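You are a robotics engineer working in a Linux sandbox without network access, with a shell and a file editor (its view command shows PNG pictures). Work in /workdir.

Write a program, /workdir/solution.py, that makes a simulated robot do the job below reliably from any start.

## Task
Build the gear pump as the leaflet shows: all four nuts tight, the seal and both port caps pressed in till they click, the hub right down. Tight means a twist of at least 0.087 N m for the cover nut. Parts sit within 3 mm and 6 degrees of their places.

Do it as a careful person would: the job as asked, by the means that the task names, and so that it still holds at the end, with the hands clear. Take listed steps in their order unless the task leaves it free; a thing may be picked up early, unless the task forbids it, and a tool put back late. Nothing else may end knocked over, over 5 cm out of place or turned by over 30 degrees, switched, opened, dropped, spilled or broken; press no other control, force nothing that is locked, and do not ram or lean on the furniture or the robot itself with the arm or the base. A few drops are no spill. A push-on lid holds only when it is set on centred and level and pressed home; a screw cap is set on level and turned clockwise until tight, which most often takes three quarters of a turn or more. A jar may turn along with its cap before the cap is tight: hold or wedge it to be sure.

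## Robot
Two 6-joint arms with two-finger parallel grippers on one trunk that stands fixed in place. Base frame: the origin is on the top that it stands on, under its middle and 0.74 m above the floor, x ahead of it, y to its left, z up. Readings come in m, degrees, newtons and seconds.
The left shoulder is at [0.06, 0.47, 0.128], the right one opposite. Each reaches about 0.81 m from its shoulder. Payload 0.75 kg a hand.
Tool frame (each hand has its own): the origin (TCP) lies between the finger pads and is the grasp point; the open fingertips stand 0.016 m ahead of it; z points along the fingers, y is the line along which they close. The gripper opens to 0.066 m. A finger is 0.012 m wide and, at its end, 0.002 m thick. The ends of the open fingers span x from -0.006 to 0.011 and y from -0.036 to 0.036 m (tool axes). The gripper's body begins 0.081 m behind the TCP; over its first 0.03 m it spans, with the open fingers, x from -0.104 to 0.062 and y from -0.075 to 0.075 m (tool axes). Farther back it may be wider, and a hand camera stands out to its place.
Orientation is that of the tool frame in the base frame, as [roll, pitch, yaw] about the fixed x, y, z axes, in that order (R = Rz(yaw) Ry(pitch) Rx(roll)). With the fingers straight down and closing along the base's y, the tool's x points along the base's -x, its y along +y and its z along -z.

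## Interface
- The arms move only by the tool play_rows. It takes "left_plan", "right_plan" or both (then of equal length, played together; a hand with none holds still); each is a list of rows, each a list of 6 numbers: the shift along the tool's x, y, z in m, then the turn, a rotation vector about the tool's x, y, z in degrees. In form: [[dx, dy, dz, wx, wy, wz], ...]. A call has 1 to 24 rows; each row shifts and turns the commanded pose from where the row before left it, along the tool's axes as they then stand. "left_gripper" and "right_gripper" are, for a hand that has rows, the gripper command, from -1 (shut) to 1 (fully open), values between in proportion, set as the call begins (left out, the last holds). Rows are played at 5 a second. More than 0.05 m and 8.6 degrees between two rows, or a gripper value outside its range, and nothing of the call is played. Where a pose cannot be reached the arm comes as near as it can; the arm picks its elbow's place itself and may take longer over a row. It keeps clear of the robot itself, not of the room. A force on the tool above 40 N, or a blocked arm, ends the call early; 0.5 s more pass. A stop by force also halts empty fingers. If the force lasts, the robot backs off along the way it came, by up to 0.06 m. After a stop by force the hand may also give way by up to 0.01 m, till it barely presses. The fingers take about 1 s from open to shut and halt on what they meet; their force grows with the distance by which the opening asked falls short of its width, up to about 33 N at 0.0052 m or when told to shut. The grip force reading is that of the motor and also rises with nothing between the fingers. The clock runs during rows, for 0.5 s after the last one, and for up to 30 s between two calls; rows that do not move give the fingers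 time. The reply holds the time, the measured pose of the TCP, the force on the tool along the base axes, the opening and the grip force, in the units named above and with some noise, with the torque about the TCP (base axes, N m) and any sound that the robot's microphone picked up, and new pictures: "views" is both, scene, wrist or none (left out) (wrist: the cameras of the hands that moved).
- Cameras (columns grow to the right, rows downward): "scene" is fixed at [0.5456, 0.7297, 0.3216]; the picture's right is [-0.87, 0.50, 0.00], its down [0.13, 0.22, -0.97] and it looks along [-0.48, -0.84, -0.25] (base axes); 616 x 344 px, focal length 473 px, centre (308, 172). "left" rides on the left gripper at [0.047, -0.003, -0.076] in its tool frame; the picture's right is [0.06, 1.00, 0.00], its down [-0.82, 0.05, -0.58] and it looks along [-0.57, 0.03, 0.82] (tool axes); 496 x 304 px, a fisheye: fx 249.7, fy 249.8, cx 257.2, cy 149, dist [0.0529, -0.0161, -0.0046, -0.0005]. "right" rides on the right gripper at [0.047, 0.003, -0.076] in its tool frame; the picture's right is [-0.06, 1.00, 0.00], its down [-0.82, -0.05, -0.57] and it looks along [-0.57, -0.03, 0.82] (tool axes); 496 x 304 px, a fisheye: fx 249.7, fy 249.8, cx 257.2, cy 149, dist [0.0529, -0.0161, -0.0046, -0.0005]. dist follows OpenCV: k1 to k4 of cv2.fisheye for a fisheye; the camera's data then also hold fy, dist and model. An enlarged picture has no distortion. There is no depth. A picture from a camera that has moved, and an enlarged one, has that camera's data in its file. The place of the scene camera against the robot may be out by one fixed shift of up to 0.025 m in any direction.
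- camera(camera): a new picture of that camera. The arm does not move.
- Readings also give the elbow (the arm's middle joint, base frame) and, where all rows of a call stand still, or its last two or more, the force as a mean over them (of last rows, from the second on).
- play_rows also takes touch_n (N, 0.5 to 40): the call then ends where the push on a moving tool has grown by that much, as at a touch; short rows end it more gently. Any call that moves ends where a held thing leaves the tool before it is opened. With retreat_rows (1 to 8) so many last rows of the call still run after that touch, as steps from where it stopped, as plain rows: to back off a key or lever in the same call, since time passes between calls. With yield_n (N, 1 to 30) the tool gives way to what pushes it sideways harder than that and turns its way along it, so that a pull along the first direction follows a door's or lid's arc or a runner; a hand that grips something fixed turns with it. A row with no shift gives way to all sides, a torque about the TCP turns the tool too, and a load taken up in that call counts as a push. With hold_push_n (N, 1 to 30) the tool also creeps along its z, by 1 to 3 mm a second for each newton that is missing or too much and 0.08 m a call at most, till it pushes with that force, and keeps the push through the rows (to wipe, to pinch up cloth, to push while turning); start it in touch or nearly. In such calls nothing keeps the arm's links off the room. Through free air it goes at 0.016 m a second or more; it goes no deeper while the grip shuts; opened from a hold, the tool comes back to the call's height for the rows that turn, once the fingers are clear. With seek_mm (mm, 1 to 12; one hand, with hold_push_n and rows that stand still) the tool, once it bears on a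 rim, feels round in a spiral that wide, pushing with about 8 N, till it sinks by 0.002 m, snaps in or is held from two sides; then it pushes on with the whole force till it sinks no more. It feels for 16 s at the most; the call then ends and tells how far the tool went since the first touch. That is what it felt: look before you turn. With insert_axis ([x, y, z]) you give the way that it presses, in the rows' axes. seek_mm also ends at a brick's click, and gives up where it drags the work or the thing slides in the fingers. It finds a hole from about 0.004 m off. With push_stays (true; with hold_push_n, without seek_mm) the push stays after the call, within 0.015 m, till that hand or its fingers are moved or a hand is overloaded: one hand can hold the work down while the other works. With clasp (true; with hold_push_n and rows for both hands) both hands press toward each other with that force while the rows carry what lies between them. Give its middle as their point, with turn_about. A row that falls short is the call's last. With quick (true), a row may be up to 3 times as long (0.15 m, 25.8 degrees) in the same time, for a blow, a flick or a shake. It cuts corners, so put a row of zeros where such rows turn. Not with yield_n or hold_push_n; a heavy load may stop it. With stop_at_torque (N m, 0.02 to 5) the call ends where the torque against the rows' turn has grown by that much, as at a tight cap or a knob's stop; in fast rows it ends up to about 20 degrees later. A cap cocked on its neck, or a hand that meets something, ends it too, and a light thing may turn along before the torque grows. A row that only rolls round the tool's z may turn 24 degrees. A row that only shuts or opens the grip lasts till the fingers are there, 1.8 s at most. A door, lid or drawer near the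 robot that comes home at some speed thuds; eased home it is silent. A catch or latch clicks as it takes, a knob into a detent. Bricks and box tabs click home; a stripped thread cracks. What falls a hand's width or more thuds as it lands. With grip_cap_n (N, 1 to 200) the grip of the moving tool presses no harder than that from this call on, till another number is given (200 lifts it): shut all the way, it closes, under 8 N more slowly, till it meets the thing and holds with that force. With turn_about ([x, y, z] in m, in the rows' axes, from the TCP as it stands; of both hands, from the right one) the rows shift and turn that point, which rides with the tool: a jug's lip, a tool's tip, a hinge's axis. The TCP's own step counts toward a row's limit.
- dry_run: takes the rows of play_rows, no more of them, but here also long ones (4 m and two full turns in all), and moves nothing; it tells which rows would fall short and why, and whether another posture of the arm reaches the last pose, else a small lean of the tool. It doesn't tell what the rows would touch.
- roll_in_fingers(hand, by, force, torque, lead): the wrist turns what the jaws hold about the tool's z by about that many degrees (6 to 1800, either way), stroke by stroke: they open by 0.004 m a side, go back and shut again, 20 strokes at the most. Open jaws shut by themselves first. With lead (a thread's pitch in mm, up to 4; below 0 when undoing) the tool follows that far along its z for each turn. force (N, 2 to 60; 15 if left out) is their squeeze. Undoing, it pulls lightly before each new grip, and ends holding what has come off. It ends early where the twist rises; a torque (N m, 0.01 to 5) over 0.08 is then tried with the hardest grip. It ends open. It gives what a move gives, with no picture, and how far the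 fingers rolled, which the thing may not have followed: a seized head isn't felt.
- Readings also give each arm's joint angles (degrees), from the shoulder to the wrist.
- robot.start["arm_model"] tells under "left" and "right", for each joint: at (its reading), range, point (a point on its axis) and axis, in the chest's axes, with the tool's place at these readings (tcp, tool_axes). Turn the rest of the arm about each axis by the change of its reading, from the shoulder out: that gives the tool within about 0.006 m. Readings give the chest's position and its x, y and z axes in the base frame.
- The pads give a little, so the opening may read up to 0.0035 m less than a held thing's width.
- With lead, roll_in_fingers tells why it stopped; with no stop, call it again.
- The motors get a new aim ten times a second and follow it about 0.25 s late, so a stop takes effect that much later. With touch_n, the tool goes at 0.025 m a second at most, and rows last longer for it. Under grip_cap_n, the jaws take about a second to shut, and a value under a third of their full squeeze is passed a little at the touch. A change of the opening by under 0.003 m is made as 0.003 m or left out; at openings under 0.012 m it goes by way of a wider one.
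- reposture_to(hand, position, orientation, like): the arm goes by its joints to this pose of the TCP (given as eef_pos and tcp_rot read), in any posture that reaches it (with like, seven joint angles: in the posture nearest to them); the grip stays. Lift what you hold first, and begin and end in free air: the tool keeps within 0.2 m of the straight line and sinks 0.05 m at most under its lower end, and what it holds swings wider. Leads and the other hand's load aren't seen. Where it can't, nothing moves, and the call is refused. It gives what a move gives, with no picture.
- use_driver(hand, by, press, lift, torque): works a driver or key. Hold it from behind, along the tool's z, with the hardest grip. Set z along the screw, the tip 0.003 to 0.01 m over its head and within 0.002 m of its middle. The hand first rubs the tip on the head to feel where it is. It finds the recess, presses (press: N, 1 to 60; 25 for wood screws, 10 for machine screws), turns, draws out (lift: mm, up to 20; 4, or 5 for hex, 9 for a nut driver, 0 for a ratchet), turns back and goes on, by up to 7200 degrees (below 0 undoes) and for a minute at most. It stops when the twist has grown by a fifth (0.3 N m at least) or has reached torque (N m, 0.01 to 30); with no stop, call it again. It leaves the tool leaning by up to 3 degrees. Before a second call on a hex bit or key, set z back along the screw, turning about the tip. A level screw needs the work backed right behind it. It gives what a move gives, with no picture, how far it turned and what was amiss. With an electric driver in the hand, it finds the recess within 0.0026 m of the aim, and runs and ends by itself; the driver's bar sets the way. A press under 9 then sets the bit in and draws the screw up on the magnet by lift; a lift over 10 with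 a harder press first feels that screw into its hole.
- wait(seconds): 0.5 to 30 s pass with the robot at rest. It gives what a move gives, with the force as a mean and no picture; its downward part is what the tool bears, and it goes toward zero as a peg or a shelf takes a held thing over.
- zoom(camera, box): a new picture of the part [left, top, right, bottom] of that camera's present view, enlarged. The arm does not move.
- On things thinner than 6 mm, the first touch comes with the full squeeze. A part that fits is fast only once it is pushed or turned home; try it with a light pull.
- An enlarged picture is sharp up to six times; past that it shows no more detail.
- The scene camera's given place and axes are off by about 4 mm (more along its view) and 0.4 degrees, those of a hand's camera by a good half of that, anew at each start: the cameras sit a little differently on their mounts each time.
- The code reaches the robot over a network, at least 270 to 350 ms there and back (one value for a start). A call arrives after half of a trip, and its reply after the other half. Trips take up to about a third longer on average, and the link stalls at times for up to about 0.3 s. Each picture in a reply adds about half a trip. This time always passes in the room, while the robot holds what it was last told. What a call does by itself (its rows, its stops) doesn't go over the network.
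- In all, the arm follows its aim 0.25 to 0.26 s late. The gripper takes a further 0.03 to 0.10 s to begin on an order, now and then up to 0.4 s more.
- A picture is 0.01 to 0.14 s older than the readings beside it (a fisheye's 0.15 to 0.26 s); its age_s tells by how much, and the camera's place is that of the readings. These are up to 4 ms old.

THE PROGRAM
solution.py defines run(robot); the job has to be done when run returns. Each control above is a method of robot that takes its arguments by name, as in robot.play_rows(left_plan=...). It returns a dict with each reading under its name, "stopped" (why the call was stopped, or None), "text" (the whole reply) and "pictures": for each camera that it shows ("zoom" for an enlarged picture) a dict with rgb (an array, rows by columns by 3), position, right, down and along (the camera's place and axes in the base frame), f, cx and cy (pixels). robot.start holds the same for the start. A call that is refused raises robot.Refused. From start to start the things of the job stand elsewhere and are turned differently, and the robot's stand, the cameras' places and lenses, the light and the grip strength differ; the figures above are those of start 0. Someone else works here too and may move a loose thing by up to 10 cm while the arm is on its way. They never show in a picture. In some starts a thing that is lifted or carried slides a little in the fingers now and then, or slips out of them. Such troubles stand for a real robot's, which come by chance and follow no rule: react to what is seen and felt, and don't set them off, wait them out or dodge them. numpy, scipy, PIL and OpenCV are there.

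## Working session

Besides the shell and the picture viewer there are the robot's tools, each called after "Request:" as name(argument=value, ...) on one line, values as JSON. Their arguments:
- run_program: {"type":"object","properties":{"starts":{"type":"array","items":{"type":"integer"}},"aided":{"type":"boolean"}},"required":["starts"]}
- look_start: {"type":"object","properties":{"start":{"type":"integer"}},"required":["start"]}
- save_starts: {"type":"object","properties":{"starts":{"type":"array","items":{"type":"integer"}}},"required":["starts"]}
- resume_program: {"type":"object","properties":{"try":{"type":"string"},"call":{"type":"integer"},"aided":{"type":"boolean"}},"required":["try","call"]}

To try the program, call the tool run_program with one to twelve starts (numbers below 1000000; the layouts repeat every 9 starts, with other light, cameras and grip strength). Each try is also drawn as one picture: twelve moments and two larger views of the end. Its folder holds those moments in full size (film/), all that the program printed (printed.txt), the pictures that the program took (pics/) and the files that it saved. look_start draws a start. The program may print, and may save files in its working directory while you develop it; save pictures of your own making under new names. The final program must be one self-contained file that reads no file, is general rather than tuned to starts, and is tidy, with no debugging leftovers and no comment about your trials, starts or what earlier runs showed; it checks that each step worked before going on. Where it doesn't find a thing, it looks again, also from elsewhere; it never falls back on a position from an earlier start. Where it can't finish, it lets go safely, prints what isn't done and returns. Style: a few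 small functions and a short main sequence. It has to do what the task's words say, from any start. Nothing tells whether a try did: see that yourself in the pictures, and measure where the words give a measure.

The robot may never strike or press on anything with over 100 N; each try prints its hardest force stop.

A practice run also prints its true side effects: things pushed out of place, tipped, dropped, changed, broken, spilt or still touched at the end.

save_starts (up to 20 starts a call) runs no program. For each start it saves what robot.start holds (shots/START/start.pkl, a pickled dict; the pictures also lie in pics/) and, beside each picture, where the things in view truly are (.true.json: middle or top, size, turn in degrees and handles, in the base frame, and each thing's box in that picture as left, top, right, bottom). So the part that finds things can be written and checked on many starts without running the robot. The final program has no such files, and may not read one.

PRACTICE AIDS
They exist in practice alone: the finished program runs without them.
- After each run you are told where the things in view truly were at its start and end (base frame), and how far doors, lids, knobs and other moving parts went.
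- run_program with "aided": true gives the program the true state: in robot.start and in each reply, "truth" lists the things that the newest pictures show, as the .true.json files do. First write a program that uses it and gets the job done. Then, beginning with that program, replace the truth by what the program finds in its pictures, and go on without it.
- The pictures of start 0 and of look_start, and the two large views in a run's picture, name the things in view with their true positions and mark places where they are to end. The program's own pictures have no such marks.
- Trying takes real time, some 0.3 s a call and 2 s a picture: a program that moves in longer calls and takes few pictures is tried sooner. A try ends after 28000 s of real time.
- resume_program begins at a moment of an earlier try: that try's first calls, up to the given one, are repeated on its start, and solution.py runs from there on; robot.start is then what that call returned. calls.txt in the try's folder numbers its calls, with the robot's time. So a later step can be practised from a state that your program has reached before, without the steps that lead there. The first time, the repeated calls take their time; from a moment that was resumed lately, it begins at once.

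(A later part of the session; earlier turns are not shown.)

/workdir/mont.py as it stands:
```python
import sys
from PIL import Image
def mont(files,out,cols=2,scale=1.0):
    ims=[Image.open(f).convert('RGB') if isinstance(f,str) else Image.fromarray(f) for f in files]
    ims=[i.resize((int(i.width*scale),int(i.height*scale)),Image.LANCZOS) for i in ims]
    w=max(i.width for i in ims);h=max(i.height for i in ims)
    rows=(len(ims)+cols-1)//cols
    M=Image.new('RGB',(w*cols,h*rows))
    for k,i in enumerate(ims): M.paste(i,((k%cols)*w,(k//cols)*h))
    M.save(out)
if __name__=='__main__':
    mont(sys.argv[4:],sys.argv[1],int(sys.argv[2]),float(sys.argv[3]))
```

```bash
cd /workdir; cat dev/harness.py; cat dev/blk.sh; cat tr.sh; cat dev/a3.py; cat dev/lib.py
```

```text
# ---------------------------------------------------------------- dev harness
import pickle as _pk, time as _tm, traceback as _tb, base64 as _b64, zlib as _zl
np.set_printoptions(precision=2,suppress=True,linewidth=200)
LOG=[];EV=[];TXT=[]
def say(*a): TXT.append(' '.join(str(np.round(x,2)) if isinstance(x,(float,np.ndarray,np.floating)) else str(x) for x in a))
def sname(s): return next((k for k,v in globals().items() if v is s and k.isupper()),'fingers' if s is not None else 'None')
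class Spy:
    def __init__(s,r): s._r=r;s.start=r.start;s.Refused=r.Refused;s.n=0;s.clock=r.start.get('clock',0)
    def __getattr__(s,k):
        def f(**kw):
            s.n+=1
            try: r=getattr(s._r,k)(**kw)
            except s.Refused as e: say('REFUSED',k,e);LOG.append(dict(call=k,kw=kw,n=s.n,refused=str(e)));raise
            LOG.append(dict(call=k,kw=kw,n=s.n,r=r));s.clock=r.get('clock',s.clock)
            if k not in('zoom','camera','dry_run'):
                ex=[l for l in r['text'].split('\n') if not l.startswith(('clock','left_','right_','chest','left joints','right joints'))]
                if ex: say('   #',s.n,k,' | '.join(ex)[:400])
            return r
        return f
def _wrap(cls,name,after):
    f=getattr(cls,name)
    def g(self,*a,**k):
        r=f(self,*a,**k);after(self,r,*a,**k);return r
    setattr(cls,name,g)
def _rep(arm,tag,T,k):
    e=arm.miss(T);R=arm.reply;h=arm.side
    say(f'  {arm.robot.n} t{arm.robot.clock} {h[0]} {tag}',np.round(apply(T,(0,0,16)),1),'err',np.round(e,1),np.round(unpose(arm.tool@inv(T))[3:],1),'F',R[h+'_force'],'w',round(arm.opening,1),{a:b for a,b in k.items() if a in('push',)} or '')
    EV.append(dict(ev='move',tag=tag,n=arm.robot.n,side=h,goal=arm.goal,q=arm.q,aim=arm.aim,way=arm.way,k=k,T=T,tool=arm.tool))
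def _moved(arm,r,*tools,**k): _rep(arm,'mv',tools[-1],k)
def _arrived(arm,r,tool,*a,**k): _rep(arm,'ARR',tool,k)
def _gripped(arm,r,o,*a,**k): say(f'  {arm.robot.n} grip {o:.1f} -> w {arm.opening:.1f} f',arm.reply[arm.side+'_grasp_force'],np.round(apply(arm.tool,(0,0,16)),1))
_wrap(Arm,'arrive',_arrived);_wrap(Arm,'grip',_gripped)
def _looked(arm,v,*a,**k):
    v.n=arm.robot.n;say(f'  {v.n} look f{v.focal:.0f}');EV.append(dict(ev='look',n=v.n,side=arm.side,camera=v.camera,tool=v.tool,q=v.q,opening=arm.opening,at=a[0],screens=[(sname(s),p) for s,p in v.screens]))
DEPTH=[0]
def _rec(v,shape,guess,place,tag):
    EV.append(dict(ev='fit',n=v.n,shape=sname(shape),guess=guess,place=place,camera=v.camera,tool=v.tool,opening=getattr(v,'opening',66),screens=[(sname(s),p) for s,p in v.screens]))
    u=unpose(level(place));say(f'    {tag}@{v.n}',sname(shape),np.round(u[[0,1,2,5]],1),'d',np.round(unpose(inv(guess)@place),1),'sup',v.support(shape,place))
def _fitted(v,r,shape,place,*a,**k):
    if sname(shape)!='fingers' and not DEPTH[0]: _rec(v,shape,place,r[0],'fit')
_s0=View.search
def _s1(v,shape,guesses,*a,**k):
    DEPTH[0]+=1
    try: r=_s0(v,shape,guesses,*a,**k)
    finally: DEPTH[0]-=1
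    _rec(v,shape,guesses[len(guesses)//2],r[1],'search');return r
View.search=_s1
def _noted(arm,r,*a): say('    cal',arm.offset,unpose(inv(arm.given_mount)@arm.mount),float(arm.lift),'last',np.round(arm.misfit[-6:],1),'rms',float(arm.misfit.std()))
_wrap(Arm,'move',_moved);_wrap(Arm,'look',_looked);_wrap(View,'fit',_fitted);_wrap(Arm,'note',_noted)
_l0=Arm.look
def _l1(arm,*a,**k):
    v=_l0(arm,*a,**k);v.opening=arm.opening;return v
Arm.look=_l1
import builtins as _bi
def print(*a): say('TROUBLE',*a);_bi.print(f'[{SPY.n}]',*a)
def _rolled(arm,r,by): say(f'  {arm.robot.n} roll {by:.0f} turned {arm.turned} T',arm.reply[arm.side+'_wrist_torque'][2],'w',round(arm.opening,1),np.round(apply(arm.tool,(0,0,16)),1))
_wrap(Arm,'roll',_rolled)
def _reached(arm,r,tools,room): say(f'  {arm.robot.n} reach',r,room,np.round(apply(tools[-1],(0,0,16))),'q',np.round(arm.joints_for(tools[-1])))
_wrap(Arm,'reaches',_reached)
def _after(name,fn):
    f=globals()[name]
    def g(*a,**k):
        t=_tm.process_time();r=f(*a,**k);fn(r,_tm.process_time()-t,*a,**k);return r
    globals()[name]=g
_after('inspect',lambda r,t,job,arm,step,seat,least: say('CHECK',step.part.name,'least',least,None if r is None else np.round(unpose(inv(seat)@r),1)))
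_after('choose_grip',lambda r,t,arm,part,place,seat,opening,rods: say('  GRIP',part.name,r,'clear',None if r is None else float(clearance(grasp(part,place,r),opening,rods)),'cpu',t))
_after('spot',lambda r,t,arm,view,part,centre,radius: say('  SPOT',sname(part.shape),np.round(centre),[np.round(p[:3,3]).tolist() for p in r],'cpu',t))
_after('look_in_hand',lambda r,t,arm,grasped: say('  HAND',np.round(unpose(arm.held@inv(grasped))[3:],1),np.round((arm.held-grasped)[:3,3],1)))
_after('pick',lambda r,t,job,arm,part,guess,seat: say('  PICK',part.name,r))
_after('lower',lambda r,t,arm,seat,mouth,stop: say('  LOWER',r,float(arm.height_over(seat))))
import io as _io
STATE=None;SNAPS={}
class _P(_pk.Pickler):
    def persistent_id(s,o):
        if o is SPY: return 'SPY'
        if type(o).__name__=='Step': return ('STEP',STEPS.index(o))
        if type(o).__name__=='Part': return ('PART',[x.part for x in STEPS].index(o)) if sname(o)=='fingers' else sname(o)
        if type(o).__name__=='Shape':
            n=sname(o);return n if n!='fingers' else None
        if isinstance(o,type) and o.__name__ in('Arm','View','Shape','Part','Job'): return o.__name__
class _U(_pk.Unpickler):
    def persistent_load(s,n): return globals()[n] if isinstance(n,str) else STEPS[n[1]] if n[0]=='STEP' else STEPS[n[1]].part
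def snap(obj):
    b=_io.BytesIO();_P(b).dump(obj);SNAPS[SPY.n]=_zl.compress(b.getvalue());say('SNAP',SPY.n)
def restore(): return _U(_io.BytesIO(_zl.decompress(STATE['snap']))).load() if STATE and STATE.get('snap') else None
def dump():
    _pk.dump(dict(log=LOG,ev=EV,start=SPY.start,snaps=SNAPS),open('log.pkl','wb'));open('trace.txt','w').write('\n'.join(TXT)+'\n')
def run(robot):
    global SPY,STATE
    SPY=Spy(robot);t=_tm.time()
    if robot.start['clock']>0:
        STATE=_pk.loads(_zl.decompress(_b64.b64decode(STATE_B64)));SPY.n=STATE['n']
        SPY.start=dict(STATE['start'],**{k:v for k,v in robot.start.items() if k not in('pictures','arm_model')})
    try: main(SPY)
    except Exception: _bi.print(_tb.format_exc()[-900:]);say(_tb.format_exc())
    finally: _bi.print('calls',SPY.n,'clock',SPY.clock,'real',round(_tm.time()-t));dump()
#!/bin/bash
# blk.sh RUN STEP [width] : trace of one step without the many search lines of overview pictures
f=$(ls /workdir/runs/$1*/trace.txt); a=$(grep -n "^STEP $2 " $f | cut -d: -f1); b=$(grep -n "^STEP $(($2+1)) " $f | cut -d: -f1)
/workdir/tr.sh $1 $a,${b:-\$} ${3:-140} | grep -v "stops so far: [0-9]* the hardest at [0-9]* N$" | awk '/search@|fit@/{k=$1; s=$NF; if(k!=pk){if(pk!="")print best; best=$0; bs=s} else if(s>bs){best=$0;bs=s}; pk=k; next} {if(pk!="")print best; pk=""; print}'
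#!/bin/bash
# compact trace: tr.sh RUN [sed-range] 
sed -n "${2:-1,\$}p" /workdir/runs/$1*/trace.txt | sed -E 's/  */ /g; s/\[ /[/g; s/ \]/]/g; s/-0\. /0 /g; s/\. / /g; s/\.\]/]/g; s/,//g; s/ t[0-9.]+ / /' | cut -c1-${3:-170}
from lib import *
L=load(sys.argv[1]);sheet(L,[int(a) for a in sys.argv[3:]],4,int(sys.argv[2]))
"""loads the source pieces for offline work"""
import glob,pickle,sys,os,time
sys.path.insert(0,'/workdir')
from mont import mont
from scipy.optimize import least_squares
for _f in sorted(glob.glob('/workdir/src/[0-9]*.py')): exec(compile(open(_f).read(),_f,'exec'))
np.set_printoptions(precision=2,suppress=True,linewidth=200)
def load(run): return pickle.load(open(glob.glob(f'/workdir/runs/{run}*/log.pkl')[0],'rb'))
def camT(p): return frame([p['right'],p['down'],p['along']],p['position'])
def draw(v,shape,T,sc=1,col=(255,0,255),im=None):
    if im is None: im=cv2.resize(v.rgb,None,fx=sc,fy=sc,interpolation=cv2.INTER_CUBIC)
    for u in (v.project(T,v.visible(shape,T)[:,:3])+.5)*sc-.5:
        x,y=int(round(u[0])),int(round(u[1]));im[y:y+1+(sc>1),x:x+1+(sc>1)]=col
    return im
def crop(v,im,T,r,sc,size=480,z=0):
    c=(v.project(T,np.array([0,0,z]))+.5)*sc;h=r*v.scale(T)*sc
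    M=np.array([[size/2/h,0,size/2-c[0]*size/2/h],[0,size/2/h,size/2-c[1]*size/2/h]]);return cv2.warpAffine(im,M,(size,size),flags=cv2.INTER_CUBIC)
def overlay(v,items,T,r,size=480,z=0,text=''):
    """crop round T with the edge samples drawn afterwards"""
    im=crop(v,v.rgb,T,r,1,size,z);c=v.project(T,np.array([0,0,z]));k=size/2/(r*v.scale(T))
    for (shape,P),col in zip(items,[(255,0,255),(255,255,0),(0,255,255),(255,80,0)]*9):
        for u in (v.project(P,v.visible(shape,P)[:,:3])-c-.5)*k+size/2: cv2.circle(im,(int(round(u[0])),int(round(u[1]))),1,col,-1)
    cv2.putText(im,text,(4,16),0,.5,(255,255,0),1);return im
def bundle(views,Ts,model,par,free,spread,widths=(4,3,2,1.5,1.2,1,1,1,1),prior=1.0):
    par=dict(par);p0=dict(par);Ts=list(Ts);T0=list(Ts);n=len(Ts)
    for w in widths:
        S=model(par);obs=[]
        for v,T in zip(views,Ts):
            eye=apply(inv(T),v.camera[:3,3]);H=S.hulls;S.hulls=[];allr=S.samples(eye);S.hulls=H;vis=v.visible(S,T)
            idx=np.array([np.abs(allr-r).sum(1).argmin() for r in vis]);px,nn=v.normals(T,vis);o,wt=v.offsets(px,nn,w);obs.append((idx,px+o[:,None]*nn,nn,np.sqrt(wt)/w,eye,len(allr),allr))
        dR=[]
        for k in free:
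            d=[]
            for sg in(1e-3,-1e-3):
                S2=model(dict(par,**{k:par[k]+sg}));S2.hulls=[];d=[S2.samples(o[4]) for o in obs]
                if all(len(a)==o[5] for a,o in zip(d,obs)): d=[(a-o[6])[:,:3]/sg for a,o in zip(d,obs)];break
            dR.append(d)
        def f(x):
            r=[]
            for i,(v,T,o) in enumerate(zip(views,Ts,obs)):
                P=o[6][:,:3]+sum(x[6*n+j]*dR[j][i] for j in range(len(free)));TT=T@pose(*x[6*i:6*i+6])
                r+=[((v.project(TT,P[o[0]])-o[1])*o[2]).sum(1)*o[3],unpose(inv(T0[i])@TT)/spread]
            return np.r_[np.concatenate(r),[(par[k]+x[6*n+j]-p0[k])/prior for j,k in enumerate(free)]]
        s=least_squares(f,np.zeros(6*n+len(free)),max_nfev=4)
        for j,k in enumerate(free): par[k]+=s.x[6*n+j]
        Ts=[T@pose(*s.x[6*i:6*i+6]) for i,T in enumerate(Ts)]
    print({k:round(float(par[k]),2) for k in free},'support',[round(v.support(model(par),T),2) for v,T in zip(views,Ts)]);return Ts,par
def views(L):
    R={e['n']:e for e in L['log']};V={}
    for e in L['ev']:
        if e['ev']=='look':
            v=View(R[e['n']]['r']['pictures']['zoom'],e['q'],fingers(e['opening'])[1],[(globals()[s],p) for s,p in e['screens']]);v.camera,v.tool,v.at,v.opening,v.n=e['camera'],e['tool'],e['at'],e['opening'],e['n'];V[e['n']]=v
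    return V
def fits(L,n): return [e for e in L['ev'] if e['ev']=='fit' and e['n']==n]
def sheet(L,ns,cols=4,size=300,out='/tmp/a.png',dots=True):
    V=views(L);ims=[]
    for n in ns:
        v=V[n];im=cv2.resize(v.rgb,(size,size),interpolation=cv2.INTER_AREA);k=size/v.rgb.shape[0]
        last={}
        for e in fits(L,n): last[e['shape']]=e
        for e,col in zip(last.values() if dots else (),[(255,0,255),(0,255,255),(255,255,0)]*3):
            for u in (v.project(e['place'],v.visible(globals()[e['shape']],e['place'])[:,:3])+.5)*k: im[int(u[1]),int(u[0])]=col
        cv2.putText(im,str(n),(3,14),0,.5,(255,255,0),1);ims.append(im)
    mont(ims,out,cols)
def recal(L,side,V,good=0.7,verbose=True,start=None,skip=()):
    class Rb: start=L['start']
    arm=Arm(Rb,side);mine=[e['n'] for e in L['ev'] if e['ev']=='look' and e['side']==side];arm.opening=V[mine[0]].opening
    find_fingers(arm,[V[n] for n in mine[:3]]);done=set();cal=arm.calibrate;k=0;arm.ns=[]
    for e in L['ev'][::1]:
        if e['ev']!='fit' or e['n'] not in mine or (e['n'],e['shape']) in done or e['n'] in skip or not e['shape'].endswith(('FIXTURE','TRAY')): continue
        v=V[e['n']];S=globals()[e['shape']];v.camera,v.tool=e['camera'],e['tool']
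        if v.support(S,e['place'])<good or len(v.visible(S,e['place']))<100: continue
        done.add((e['n'],e['shape']));P,I=v.fit(S,e['place'],LOOSE);k+=1;arm.calibrate=cal if k<3 else (lambda:0);arm.note(v,S,P,I);arm.ns.append(e['n'])
    cal();cal()
    if verbose: print(side,arm.offset,round(arm.lift,1),unpose(inv(arm.given_mount)@arm.mount),{n:unpose(p)[[0,1,2,5]] for n in globals() for s,p in arm.places.items() if globals()[n] is s and n.isupper()})
    arm.shift={}
    for n in mine:
        old=next(e for e in L['ev'] if e['ev']=='look' and e['n']==n)['camera'];arm.update(V[n]);D=arm.shift[n]=V[n].camera@inv(old);V[n].screens=[(s,D@p) for s,p in V[n].screens]
    return arm
def shared(V,ns,T,model,par,free,spread=(.25,.25,.25,.15,.15,.4),widths=(6,4,3,2,1.5,1.2,1.2),prior=1.0):
    """one common place (x,y,yaw free via ox,oy,oa) for several views"""
    def m(p):
        S=model(p);P=pose(p['ox'],p['oy'],0,wz=p['oa']);S2=Shape([np.c_[apply(P,S.edges[:,:3]),S.edges[:,3:]@P[:3,:3].T]],[(*apply(P,(x,y,0))[:2],r,a,b) for x,y,r,a,b in S.rods]);S2.hulls=[np.c_[h[:,:3]@P[:3,:3].T,h[:,3]-h[:,:3]@P[:3,:3].T@P[:3,3]] for h in S.hulls];return S2
    Ts,p=bundle([V[n] for n in ns],[T]*len(ns),m,dict(par,ox=0,oy=0,oa=0),free+['ox','oy','oa'],np.array(spread),widths,prior)
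    return [t@pose(p['ox'],p['oy'],0,wz=p['oa']) for t in Ts],p
```

```bash
cd /workdir; ls runs | tail -14; dev/blk.sh 026_start103 19 150 | head -70
```

```text
025_start7
025_start8
026_start100
026_start101
026_start102
026_start103
026_start104
026_start105
026_start106
026_start107
026_start108
026_start109
026_start111
026_start3
STEP 19 hub t 1911.2
 889 r mv [300 -430 200] err [-8.3 2 -16.4] [0.2 1.8 0.1] F [-3.9 0.2 -3.2] w 65.6 
 890 l mv [140 330 220] err [1.9 5.4 0.4] [-0.1 0.4 0.3] F [1.6 0.2 -0.5] w 65.6 
 891 look f387
 search@891 HUB [36.6 283.6 0.6 0.5] d [0.2 0 0.1 0 0 -179.5] sup 0.81
 SPOT HUB [140 280] [[37.0 284.0 1.0]] cpu 6.77
 892 reach True 7 [39 282 5] q [96 -15 151 3 45 49]
 GRIP hub (135 0) clear 9.0 cpu 0.07
 894 l mv [38.7 281.5 47.4] err [-2.4 -4 4] [-0.5 0.2 0.2] F [0.7 -1.1 1.4] w 65.6 
 895 look f807
 search@895 HUB [34.8 284.2 1.2 0.4] d [1.8 -0.6 0.5 0 0 179.9] sup 0.92
 896 reach True 7 [35 281 5] q [98 -15 150 3 45 5]
 GRIP hub (90 0) clear 9.0 cpu 0.18
 897 l mv [34.8 281.2 40] err [-2.2 -3.7 2.8] [-0.5 0.1 -0.3] F [0.7 -1.4 2.3] w 41.6 
 900 l ARR [34.8 281.2 26] err [-0.5 -0.9 0.8] [0.1 -0.1 0.3] F [1.2 -0.6 2.7] w 41.6 
 901 look f969
 search@901 HUB [35.3 284.6 1.2 0.3] d [0.5 0.5 0 0 -0.1 -0.1] sup 0.91
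 902 l mv [35.4 281.6 5.2] err [-1.5 -1.8 0] [0.1 0.2 0] F [-1.3 -1.7 2.7] w 41.6 
 903 grip 0.0 -> w 28.4 f 32.1 [33.9 280.4 4.4]
 904 l mv [35.4 281.6 30.2] err [-0.8 1.7 -1.4] [0.3 0 0.4] F [0.7 1.6 -3.6] w 28.4 
 PICK hub True
 906 l mv [118 4.7 119.4] err [0.8 6.6 -3.8] [0.9 0.2 0.2] F [0.4 3.9 -0.2] w 28.4 
 907 look f694
 fit@907 HUB [123.1 11.4 111.8 -88.6] d [-0.1 0.1 -3 0.2 -0.1 0.3] sup 0.78
 HAND [-0.1 0.2 -0.3] [0.1 -0.1 0.5]
 911 l ARR [118 4.6 110] err [0.2 -0.1 0.7] [0 -0.1 -0.3] F [0.8 -0.4 1.8] w 28.4 
 912 l mv [118 4.6 99.5] err [0.4 -0.5 5.6] [-0.2 -0.3 0.2] F [1.1 -2.2 12.0] w 28.4 
 LOWER False 14.77
 913 l mv [118 4.6 114] err [-0.6 1.9 -3.3] [0.1 0 0.2] F [-0.8 0.7 -4.2] w 28.1 
 914 look f694
 fit@914 HUB [121.5 6.5 107.8 -88.7] d [0 -0.1 2.9 -0.1 -0.1 0.5] sup 0.81
 HAND [-0.1 -0.1 -0.5] [-0.1 0 -0.4]
 916 l ARR [119.1 4.7 109] err [0.2 -0.6 0.2] [-0.1 -0.1 0] F [1.3 -1.5 2.8] w 28.4 
 917 l mv [119.1 4.7 98.5] err [-0.4 -0.4 5.4] [-0.4 -0.2 -0.1] F [-0.5 1.1 9.9] w 28.6 
 LOWER False 14.65
 918 l mv [119.1 4.7 113] err [-1.3 1.3 -2.4] [0.3 0 -0.1] F [-0.2 0.9 -3.6] w 28.6 
 919 look f694
 fit@919 HUB [122 6.1 107.9 -89.6] d [0 -0.1 0.5 -0.1 -0.1 -0] sup 0.8
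 HAND [-0.1 -0.2 -0] [-0.2 0 -0.4]
 920 l ARR [117.2 4.7 109] err [-0.2 0.2 -0] [0 -0.1 -0] F [0.3 0.7 1.9] w 28.6 
 921 l mv [117.2 4.7 98.5] err [0.1 -1.2 6.6] [-0.5 -0.4 -0.2] F [1.7 -1.7 12.3] w 28.6 
 LOWER False 15.81
 922 l mv [117.2 4.7 113] err [-0.9 1.5 -3.5] [0.2 -0.1 -0] F [0.3 1.3 -3.8] w 28.6 
 923 look f694
 fit@923 HUB [120.4 6.2 106.7 -89.1] d [0 -0.1 0.5 -0.1 -0.1 0] sup 0.78
 HAND [-0.1 -0.1 -0.1] [-0.1 0 -0.4]
 925 l ARR [118.2 4.3 109] err [0.5 -0.3 -0.9] [-0.1 0 0.1] F [0.4 0.4 1.5] w 28.6 
 926 l mv [118.2 4.3 98.5] err [0.3 -0.6 5.4] [-0.5 -0.3 0] F [2.0 -1.8 12.9] w 28.6 
 LOWER False 14.55
 927 l mv [118.2 4.3 113] err [-0.7 2.1 -3.9] [0.3 -0.1 0.2] F [0.6 -0.1 -3.5] w 28.6 
 928 look f694
 fit@928 HUB [121.5 6.9 106.4 -85.2] d [0 -0.2 3 -0.2 0.2 -1.2] sup 0.81
 HAND [0.2 -0.2 1.2] [-0.2 0 -0.5]
 930 l ARR [118.2 4.9 108.9] err [-0.2 0.2 -0.9] [0.2 0.1 -0.2] F [-0.9 1.1 0.2] w 28.6 
 931 l mv [118.2 4.9 98.4] err [0.2 -0.6 5.3] [-0.5 -0.2 -0.3] F [1.5 -2.9 12.0] w 28.6 
 LOWER False 14.54
 932 l mv [118.2 4.9 112.9] err [-0.5 2.3 -3.3] [0.5 0 -0.2] F [0.4 -0.1 -4.6] w 28.6 
 933 look f694
 fit@933 HUB [121.7 7 106.9 -93.1] d [0 -0.1 0.4 -0.1 -0.1 -0.1] sup 0.8
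 HAND [-0.1 -0.2 0.1] [-0.2 0 -0.4]
 935 l ARR [118.2 5.7 109] err [0 0.4 -0.3] [0 0 -0.1] F [0.5 -0.2 1.7] w 28.6 
 936 l mv [118.2 5.7 98.5] err [0.2 -1.3 5.3] [-0.7 -0.3 -0.2] F [1.3 -2.8 11.8] w 28.6 
 LOWER False 14.47
 937 l mv [118.2 5.7 113] err [-1.1 2.5 -3.1] [0.1 -0.1 -0.1] F [1.2 0.8 -3.9] w 28.6 
 938 look f694
 fit@938 HUB [121.3 8.2 107.2 -89.1] d [0 -0.1 2.9 -0.1 -0.1 -0] sup 0.81
 HAND [-0.1 -0.1 0] [-0.1 0 -0.4]
 941 l ARR [118.2 3.7 109] err [-0.1 -0.2 1.1] [0.1 0 -0.3] F [0.7 -1.4 2.1] w 28.6 
 942 l mv [118.2 3.7 98.5] err [-0.7 -1.1 6.7] [-0.2 -0.2 -0.2] F [1.5 -1.2 12.5] w 28.6 
 LOWER False 15.87
```

```bash
cd /workdir/dev; python3 a3.py 026_start103 400 895 901 907 914; cat sum.py
```

```text
import sys,glob,re
def c(s): return re.sub(r'\[ ','[',re.sub(r' +',' ',s)).replace('-0. ','0 ').replace('. ',' ').replace('.]',']').replace(' ]',']')
for run in sys.argv[1:]:
  for d in sorted(glob.glob(f'/workdir/runs/{run}*')):
    T=open(d+'/trace.txt').read();out=[];nuts=[];zs=[]
    for blk in T.split('\nSTEP ')[1:]:
        L=blk.split('\n');k=L[0].split()[0];o=[]
        for i,l in enumerate(L):
            if 'PICK' in l and 'False' in l: o.append('nopick')
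            if 'LOWER False' in l: o.append('hop'+l.split()[-1])
            m=re.search(r'GRIP .*\((\d+), (-?\d+)\) clear (\S+)',l)
            if m and (float(m[3])<1.5 or m[2]!='0') and 'lean'+m[2]+'/'+m[3] not in o: o.append('lean'+m[2]+'/'+m[3])
            if 'GRIP' in l and 'None' in l: o.append('nogrip')
            m=re.search(r'HAND \[(.*)\] \[(.*)\]',l)
            if m and max(abs(float(x)) for x in m[2].split())>1.5: o.append('slid'+c('['+m[2]+']'))
            if l.startswith('TROUBLE'): o.append('T:'+l[8:75])
            if l.startswith('CHECK'):
                s=re.findall(r'sup ([-\d.]+)',L[i-1]);m=re.search(r'\[(.*)\]',l)
                zs.append(f"{s[0] if s else ''}@{m[1].split()[2] if m else None}")
            if 'roll -3 ' in l: p=[x for x in L[:i] if ' roll ' in x][-1];nuts.append('/'.join(re.search(r'turned (\d+) T (\S+)',p).groups()))
        if sum('SPOT' in l for l in L)>4: o.append(f"spots{sum('SPOT' in l for l in L)}")
        if o: out.append(k+':'+' '.join(o))
    print('==',d.split('/')[-1],'; '.join(out)[:900]);print('   nuts',*nuts)
    if '-v' in sys.argv: print('   chk',' '.join(zs).replace('0.','.'))
```

View /tmp/a.png

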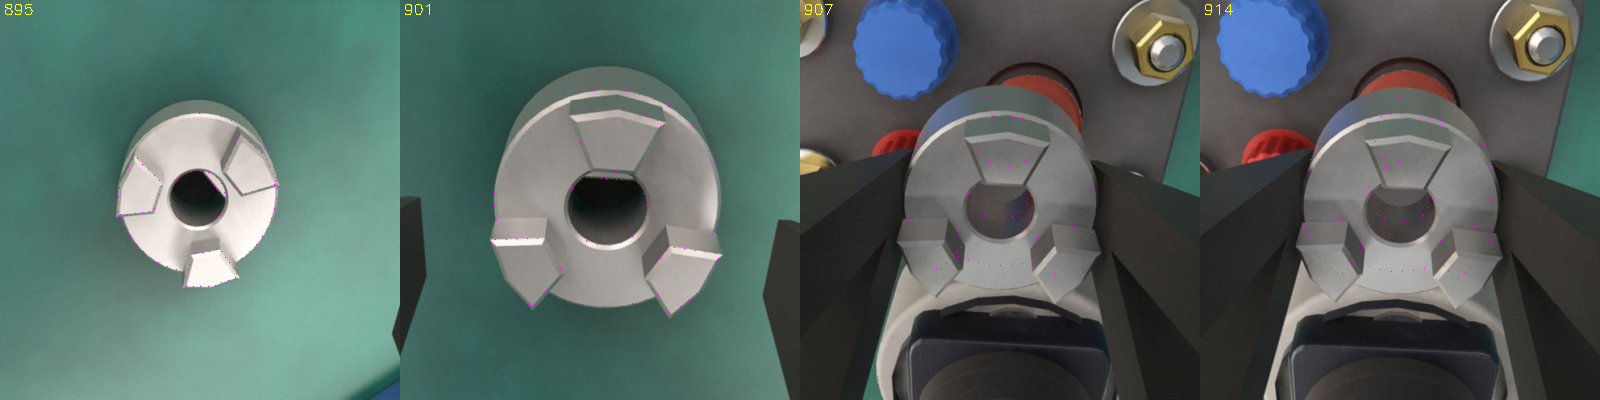

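```bash
cd /workdir; dev/blk.sh 026_start103 4 150 | head -40; for s in 100 101 104 105 106 107 108 109; do echo $s; dev/blk.sh 026_start$s 19 150 | grep -m1 "fit@"; dev/blk.sh 026_start$s 4 150 | grep  -B1 "CHECK"; done
```

```text
STEP 4 drive gear t 382.0
 159 reach True 7 [71 -273 52] q [87 -22 145 3 56 0]
 GRIP drive gear (270 0) clear 9.0 cpu 0.05
 161 r mv [71.2 -272.9 109.6] err [1.6 2.2 -0] [0.9 -0.1 -0] F [0.8 0.4 1.4] w 63.7 
 162 look f605
 search@162 DRIVE [70.9 -274.7 4.3 -2.2] d [-0.2 1.2 0 -0.1 -0.1 -3] sup 0.86
 163 reach True 7 [71 -272 52] q [87 -22 145 3 56 0]
 GRIP drive gear (270 0) clear 9.0 cpu 0.07
 164 r mv [70.9 -271.6 101.6] err [1.2 2.1 0.1] [0.6 0 0.1] F [1.2 0.3 3.0] w 23.8 
 166 r ARR [70.9 -271.6 87.6] err [1 -0.5 -0.4] [0.4 0 0.4] F [1.2 0.5 2.3] w 23.8 
 167 look f640
 search@167 DRIVE [71 -274.5 4.3 -2.2] d [0.1 0.2 0 0 0 -0] sup 0.89
 168 r mv [71.1 -271.4 52.3] err [0.5 2.5 -0.6] [0.5 -0.1 -0.1] F [0.6 1.3 1.7] w 23.8 
 169 grip 0.0 -> w 11.1 f 31.6 [71.4 -269.4 51.6]
 170 r mv [71.1 -271.4 77.3] err [-0.5 0.1 -2.7] [0.1 0 -0.2] F [0.4 -1.1 -4.8] w 11.1 
 PICK drive gear True
 172 r mv [122.6 5.3 102.2] err [-3.8 1.6 2.7] [0.1 0.1 -0.4] F [-0.1 1.5 1.2] w 11.1 
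 173 look f466
 fit@173 DRIVE [118.7 2.8 58 -2.2] d [0 0.8 0.4 0.8 0 0.3] sup 0.58
 HAND [-0.1 -0.8 -0.3] [-0.8 0 -0.4]
 178 r ARR [122.6 5.1 91.8] err [0.1 -0.1 -0.6] [0 0.1 -0.1] F [0.8 -0.2 0.7] w 11.1 
 179 r mv [122.6 5.1 81.3] err [-1.2 1 0.2] [0.1 0.1 -0.1] F [0.0 0.5 1.1] w 11.1 
 180 r mv [122.6 5.1 69.3] err [-0.6 0.7 0.4] [0 0 -0.1] F [-0.2 -0.4 1.6] w 11.1 
 181 r mv [122.6 5.1 67.8] err [-0.5 0.8 1.3] [0 0 -0.1] F [0.2 -0.4 0.9] w 11.1 
 LOWER True 2.29
 182 r mv [122.6 5.1 66.8] err [-0.5 0.7 0] [0 -0.1 -0.1] F [0.8 2.5 9.3] w 11.1 {'push': 6}
 183 r mv [122.6 5.1 66.8] err [-0.5 0.7 0] [0 -0.1 -0.1] F [1.3 0.3 3.6] w 11.1 
 184 grip 20.0 -> w 20.0 f 0.1 [121.1 6.2 66.6]
 185 r mv [122.6 5.1 115.2] err [-1.4 0.3 -1.2] [0.2 -0.1 -0.1] F [0.7 0.8 -3.7] w 20.0 
 186 r mv [122.5 -9.7 115] err [0.2 0.7 0.8] [0.3 0 0] F [-0.5 9.5 0.7] w 65.6 
 187 look f625
 search@187 DRIVE [121.3 0.5 20.8 -92.5] d [1.2 -0.1 0.8 0.1 0.1 89.6] sup 0.76
CHECK drive gear least 0.25 [-1.2 0.1 0.8 0.1 -0.1 -90.4]
SNAP 187
STEP 5 idler gear t 449.0
100
 fit@895 HUB [102.6 1.8 107.2 -1.7] d [0.2 0.5 4.8 -0.2 0.1 0.2] sup 0.78
 search@186 DRIVE [123.5 -2.3 21.1 -1.4] d [0.6 0.6 0.7 0.1 -0.1 179.4] sup 0.8
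CHECK drive gear least 0.25 [-0.6 -0.6 0.7 0 0 -0.6]
101
 fit@934 HUB [119.4 7.6 112.2 0.4] d [0 0.2 -0.4 0 0 0.3] sup 0.75
 search@228 DRIVE [99.8 6.8 20.3 0.4] d [0.8 0.5 0.8 0.2 0.2 179.2] sup 0.76
CHECK drive gear least 0.25 [-0.8 -0.5 0.8 0.1 -0.1 -0.8]
104
 fit@908 HUB [94.3 -5.1 104.2 -2] d [-0.1 0.1 0.1 -0.1 0.1 -1.1] sup 0.71
 search@201 DRIVE [111 2.7 20.2 0.2] d [0.5 0.5 -0.1 0 -0.1 179.4] sup 0.74
CHECK drive gear least 0.25 [-0.5 -0.5 -0.1 0 0 -0.6]
105
 fit@886 HUB [103.7 -6.2 104.6 -1.9] d [0.1 0.2 0.1 -0.3 0.2 -0.9] sup 0.83
 search@191 DRIVE [112.5 0.5 21.5 -1] d [0.5 0.4 1.1 0.1 -0.1 179.3] sup 0.8
CHECK drive gear least 0.25 [-0.5 -0.4 1.1 -0.1 -0.1 -0.7]
106
 fit@888 HUB [132.9 2.3 105.8 1.1] d [0 0.2 -0.4 -0.1 -0.1 0.3] sup 0.85
 search@184 DRIVE [111.6 5.5 19.7 -0.6] d [0.2 -0.1 0.5 0.1 0.1 180] sup 0.77
CHECK drive gear least 0.25 [-0.2 0.1 0.5 0 -0.1 -0]
107
 fit@1001 HUB [117.8 -1.8 109 -0.1] d [0 0 -0.7 0 0.1 0.8] sup 0.85
 search@194 DRIVE [119.9 6.7 20.8 0.6] d [0.3 0.6 1.8 0.1 0.1 179.9] sup 0.82
CHECK drive gear least 0.25 [-0.3 -0.6 1.8 0.1 -0.1 -0.1]
108
 fit@915 HUB [121.8 3.1 102.1 -1.7] d [0 0.2 1.4 -2.8 0.8 -1.4] sup 0.82
 search@190 DRIVE [102.6 8.3 21.1 -0.3] d [0.6 0.9 1.7 0.1 0 179.5] sup 0.78
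CHECK drive gear least 0.25 [-0.6 -0.9 1.7 0 -0.1 -0.5]
109
 fit@868 HUB [103.5 1.1 107.2 -2.7] d [0 0.3 -0.1 -0.1 0.2 -1.2] sup 0.75
 search@182 DRIVE [123.5 -2 21 -1.2] d [0.6 0.6 0.7 0.1 0.1 179.6] sup 0.76
CHECK drive gear least 0.25 [-0.6 -0.6 0.7 0 0 -0.4]
```

```bash
cd /workdir; dev/blk.sh 026_start111 19 150 | head -50
```

```text
STEP 19 hub t 1992.9
 903 r mv [300 -430 200] err [-12 0.9 -3] [0.8 -0.2 0.1] F [-4.1 0.2 -3.8] w 65.5 
 904 l mv [140 330 220] err [-4.3 1.3 0.7] [-0.4 -0.3 0.2] F [2.7 -1.0 0.3] w 65.9 
 905 look f389
 search@905 HUB [78 213.3 0.3 7.1] d [0.4 -0.1 0 0 0 163.1] sup 0.79
 SPOT HUB [140 280] [[78.0 213.0 0.0]] cpu 6.76
 906 reach True 7 [78 210 4] q [86 -2 137 0 45 3]
 GRIP hub (90 0) clear 9.0 cpu 0.07
 907 l mv [78.4 210.3 47.1] err [-0.7 -1.9 0.8] [-0.3 -0.2 0.5] F [0.8 -1.7 2.9] w 65.9 
 908 look f830
 search@908 HUB [77.1 214.2 1 8.3] d [0.8 -1 0.7 0 0.1 -178.8] sup 0.92
 909 reach True 7 [78 211 5] q [86 -2 137 0 45 4]
 GRIP hub (90 0) clear 7.81 cpu 0.18
 910 l mv [77.5 211.3 39.8] err [-0.1 -3.1 1] [-0.1 -0.2 0.4] F [0.8 -1.7 2.8] w 41.0 
 913 l ARR [77.6 211.3 25.8] err [0.2 -0.7 0.6] [-0.2 0 -0.1] F [0.5 -1.0 3.0] w 41.0 
 914 look f1034
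 search@914 HUB [77 214.5 1.3 8.3] d [-0.1 0.3 0.3 0 -0.1 -0] sup 0.92
 915 l mv [77.4 211.6 5.3] err [0.2 -1.6 3] [-0.2 0.1 -0.1] F [-0.3 3.9 20.3] w 41.0 
 916 l mv [77.4 211.6 28.1] err [0 1 -1.8] [0 -0.1 0.3] F [1.0 0.8 -4.2] w 41.0 
 PICK hub False
 917 l mv [140 330 220] err [-4.4 2.9 -2] [-0.1 -0.1 -0.1] F [-0.7 -1.4 -2.7] w 65.9 
 918 look f387
 search@918 HUB [77.9 213.4 0.3 7] d [-0.1 0 0 0 0 163] sup 0.75
 SPOT HUB [140 280] [[78.0 213.0 0.0]] cpu 6.36
 919 reach True 7 [78 210 4] q [86 -2 137 0 45 3]
 GRIP hub (90 0) clear 9.0 cpu 0.07
 920 l mv [78.2 210.4 47.1] err [-0.6 -0.8 -0.3] [-0.1 -0.1 0.1] F [1.1 -0.9 2.4] w 65.9 
 921 look f826
 search@921 HUB [77.2 214 0.9 8.4] d [0.6 -0.7 0.6 0 0.1 -178.6] sup 0.92
 922 reach True 7 [78 211 5] q [86 -2 137 0 45 4]
 GRIP hub (90 0) clear 7.78 cpu 0.19
 923 l mv [77.6 211.1 39.7] err [-0.5 -0.9 -0.4] [0 0 -0] F [0.8 -0.6 2.5] w 41.0 
 925 l ARR [77.6 211.1 25.7] err [0.8 -0.4 0.6] [-0.2 -0.1 -0.1] F [1.4 -0.1 3.0] w 41.0 
 926 look f1033
 search@926 HUB [77.1 214.4 1.3 8.3] d [-0.1 0.4 0.4 0 -0.1 -0.1] sup 0.92
 927 l mv [77.5 211.5 5.3] err [0.9 -1 3.1] [-0.2 0 -0] F [0.9 2.7 20.1] w 41.0 
 928 l mv [77.5 211.5 28.1] err [0.4 1.7 -2] [0 -0.2 0.4] F [1.4 1.0 -3.6] w 41.0 
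 PICK hub False
 929 l mv [140 330 220] err [-4.7 2.3 -1.6] [-0.2 -0.3 -0.2] F [-1.2 -0.2 -3.3] w 65.9 
 930 look f387
 search@930 HUB [78 213.2 0.3 6.9] d [0.5 0 0 0 0 162.9] sup 0.76
 SPOT HUB [140 280] [[78.0 213.0 0.0]] cpu 6.64
 931 reach True 7 [78 210 4] q [86 -2 137 0 45 3]
 GRIP hub (90 0) clear 9.0 cpu 0.07
 932 l mv [78.4 210.2 47.1] err [-1.2 0.1 0.4] [-0.2 -0.1 0.1] F [0.2 -1.3 2.0] w 65.9 
 933 look f829
 search@933 HUB [77.2 214.2 1 8.3] d [0.7 -1.1 0.7 0 0.1 -178.6] sup 0.93
 934 reach True 7 [78 211 5] q [86 -2 137 0 45 4]
 GRIP hub (90 0) clear 7.76 cpu 0.18
 935 l mv [77.6 211.3 39.8] err [0.1 0.1 0.1] [-0.2 -0.3 0.2] F [1.5 -0.8 2.2] w 41.0 
```

```bash
cd /workdir; dev/blk.sh 026_start3 17 150 | head -60; dev/blk.sh 026_start3 17 150 | tail -22
```

```text
STEP 17 blue cap t 1766.8
 826 reach True 7 [239 42 18] q [71 44 60 1 74 -21]
 GRIP blue cap (270 0) clear 9.0 cpu 0.06
 827 r mv [239.1 42.1 50.3] err [-1.1 -0.2 1.5] [0.2 -0.1 0.3] F [-0.2 1.4 3.4] w 65.9 
 828 look f980
 search@828 BLUE_CAP [238.6 38.3 10.1 -0.2] d [-0.4 -0.9 0 0 0 0] sup 0.77
 829 reach True 7 [239 41 18] q [71 44 60 1 74 -21]
 GRIP blue cap (270 0) clear 9.0 cpu 0.13
 830 r mv [238.6 41.2 42.3] err [-0.6 -0.9 0.5] [-0.2 0.1 0.3] F [0.3 2.1 1.6] w 29.6 
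 832 r ARR [238.6 41.2 28.3] err [0.1 -1 1.2] [-0.2 0.2 0.4] F [-1.7 -5.3 0.7] w 29.6 
 833 look f1329
 search@833 BLUE_CAP [238.6 38.4 10 -0.2] d [0 0.2 -0.1 0 0 0] sup 0.66
 834 r mv [238.6 41.4 18] err [-0.3 1.8 2.6] [0.2 0 -0.2] F [-0.2 -1.2 1.2] w 29.6 
 835 r mv [238.6 41.4 30.2] err [-1 0 -0.2] [0.1 0 -0.1] F [1.0 1.3 -2.8] w 29.6 
 PICK blue cap False
 836 r mv [238.6 -30 220] err [-3.8 0.4 2.4] [0.5 -0.2 0.2] F [3.9 11.1 3.3] w 65.9 
 837 look f1072
 search@837 BLUE_CAP [239.5 43.2 0.3 -0] d [-0.3 -0.4 0.2 0 0 -0] sup 0.84
 SPOT BLUE_CAP [239 38] [[240.0 43.0 0.0] [246.0 119.0 0.0]] cpu 0.16
 838 reach True 7 [240 46 8] q [71 45 59 1 74 -22]
 GRIP blue cap (270 0) clear 9.0 cpu 0.05
 839 r mv [239.5 46.2 40.5] err [-1.4 0.5 2] [0.1 -0.2 0.3] F [0.7 2.7 1.4] w 65.9 
 840 look f980
 search@840 BLUE_CAP [238.7 38.8 0.3 -0] d [-0.8 -4.4 0 0 0 0] sup 0.42
 PICK blue cap False
 840 reach False 7 [246 122 8] q [73 73 5 1 99 -20]
 840 reach False 7 [247 122 8] q [72 73 5 1 99 -5]
 840 reach False 7 [245 122 8] q [73 73 5 1 99 -35]
 840 reach False 7 [248 122 8] q [72 73 5 1 99 10]
 840 reach False 7 [245 122 8] q [73 73 5 1 99 -50]
 840 reach False 7 [246 122 7] q [74 74 5 -3 112 -19]
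 841 reach True 7 [246 122 9] q [71 53 46 6 66 -23]
 GRIP blue cap (270 14) clear 9.0 cpu 0.43
 842 r mv [246.2 122 41.1] err [-0.6 0.9 4.8] [0.3 -0.4 0.5] F [5.0 14.1 -0.1] w 65.9 
 843 look f948
 search@843 BLUE_CAP [242.7 127.9 0.2 0] d [-3.5 8.8 0 0 0 -0] sup 0.21
 PICK blue cap False
 844 r mv [238.6 -30 220] err [-4.3 0 2.7] [0.5 0 0.6] F [2.1 5.0 0.8] w 65.9 
 845 look f1066
 search@845 BLUE_CAP [239.5 44 0.3 -0] d [-0.3 0 0.2 0 0 -0] sup 0.83
 SPOT BLUE_CAP [239 38] [[240.0 44.0 0.0] [244.0 120.0 0.0]] cpu 0.17
 846 reach True 7 [240 47 8] q [71 46 58 1 74 -22]
 GRIP blue cap (270 0) clear 9.0 cpu 0.06
 847 r mv [239.5 47 40.5] err [-0.8 2.2 2.7] [0.3 -0.1 0.3] F [1.2 1.5 2.4] w 65.9 
 848 look f977
 search@848 BLUE_CAP [238.5 38.8 0.3 -0] d [-1 -5.2 0 0 0 0] sup 0.45
 PICK blue cap False
 848 reach False 7 [244 123 8] q [73 73 4 1 100 -20]
 848 reach False 7 [243 123 8] q [73 73 4 1 100 -35]
 848 reach False 7 [245 123 8] q [73 73 4 1 100 -5]
 848 reach False 7 [243 123 8] q [73 73 4 1 100 -50]
 848 reach False 7 [246 123 8] q [73 73 4 1 100 10]
 848 reach False 7 [244 123 7] q [74 75 4 -3 112 -19]
 849 reach True 7 [244 123 9] q [71 53 46 6 66 -22]
 GRIP blue cap (270 14) clear 9.0 cpu 0.48
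 850 r mv [244 123.1 41.1] err [0.2 -0.1 3.4] [0 -0.4 0.4] F [2.3 5.7 -1.7] w 65.9 
 851 look f947
 search@851 BLUE_CAP [242.8 128 0.2 -0] d [-1.2 7.8 0.1 0 0 -0] sup 0.29
 PICK blue cap False
 852 r mv [238.6 -30 220] err [-3.1 0.3 2.2] [0.6 0.1 0.3] F [2.8 9.4 3.3] w 65.9 
 search@1272 BLUE_CAP [15.7 -376.6 0.2 -0] d [0.3 0.1 0 0 0 -0] sup 0.2
 SPOT BLUE_CAP [-10 -400] [] cpu 0.2
TROUBLE no blue cap could be found and taken; trying again
 1273 r mv [140 -330 230] err [-8.5 -5.1 -6.6] [0.4 0.5 0.4] F [-0.3 -2.6 -4.0] w 65.5 
 1274 r mv [122.8 17.4 115] err [1.2 -5.8 -0.7] [-0.3 0.2 0.3] F [-1.1 -8.6 -0.5] w 65.5 
 1275 look f1211
 search@1275 BLUE_CAP [122.5 27.9 71.8 -0.2] d [-0.3 0.4 -2 0 0 0] sup 0.31
 1276 r mv [129.8 20.4 115] err [1.5 -4.7 0.4] [-0.1 0.2 0.2] F [-2.3 -8.6 -1.4] w 65.5 
 1277 look f1208
 search@1277 BLUE_CAP [123.3 26.1 69.9 -0.2] d [0.5 -1.3 -4 0 0 0] sup 0.42
CHECK blue cap least 0.38 [0.5 -1.3 -2 0 0 0]
 1278 reach True 7 [123 29 78] q [83 32 69 1 76 -9]
 GRIP blue cap (270 0) clear 9.0 cpu 0.07
 1279 r mv [123.3 29.1 110.1] err [2.2 -3.6 1.7] [0.2 0.2 0.4] F [1.2 2.3 1.8] w 65.5 
 1280 look f1005
 search@1280 BLUE_CAP [121.5 53.4 -1 -0.2] d [-1.1 -2.7 0.1 0 0 -0] sup 0.62
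 1281 reach True 7 [122 56 6] q [83 56 39 3 96 5]
 GRIP blue cap (255 -14) clear -18.44 cpu 0.17
 1282 r mv [122.2 56.2 30.5] err [1.4 1.6 45.6] [3.7 1 1.1] F [-2.9 -22.1 28.0] w 29.6 
 # 1283 play_rows stops so far: 1 the hardest at 41 N | stopped in row 6 (right hand): the force on the tool passed its limit at 41 N (the readings ar
TROUBLE Stopped: the right arm had to stop: stopped in row 6 (right hand): the force on the tool passed its limit at 41 N (the readings are from after
 1286 r mv [300 -430 200] err [-9.9 -2.5 -2.6] [0.6 1.2 0.5] F [-0.7 -0.2 -2.6] w 65.5 
```

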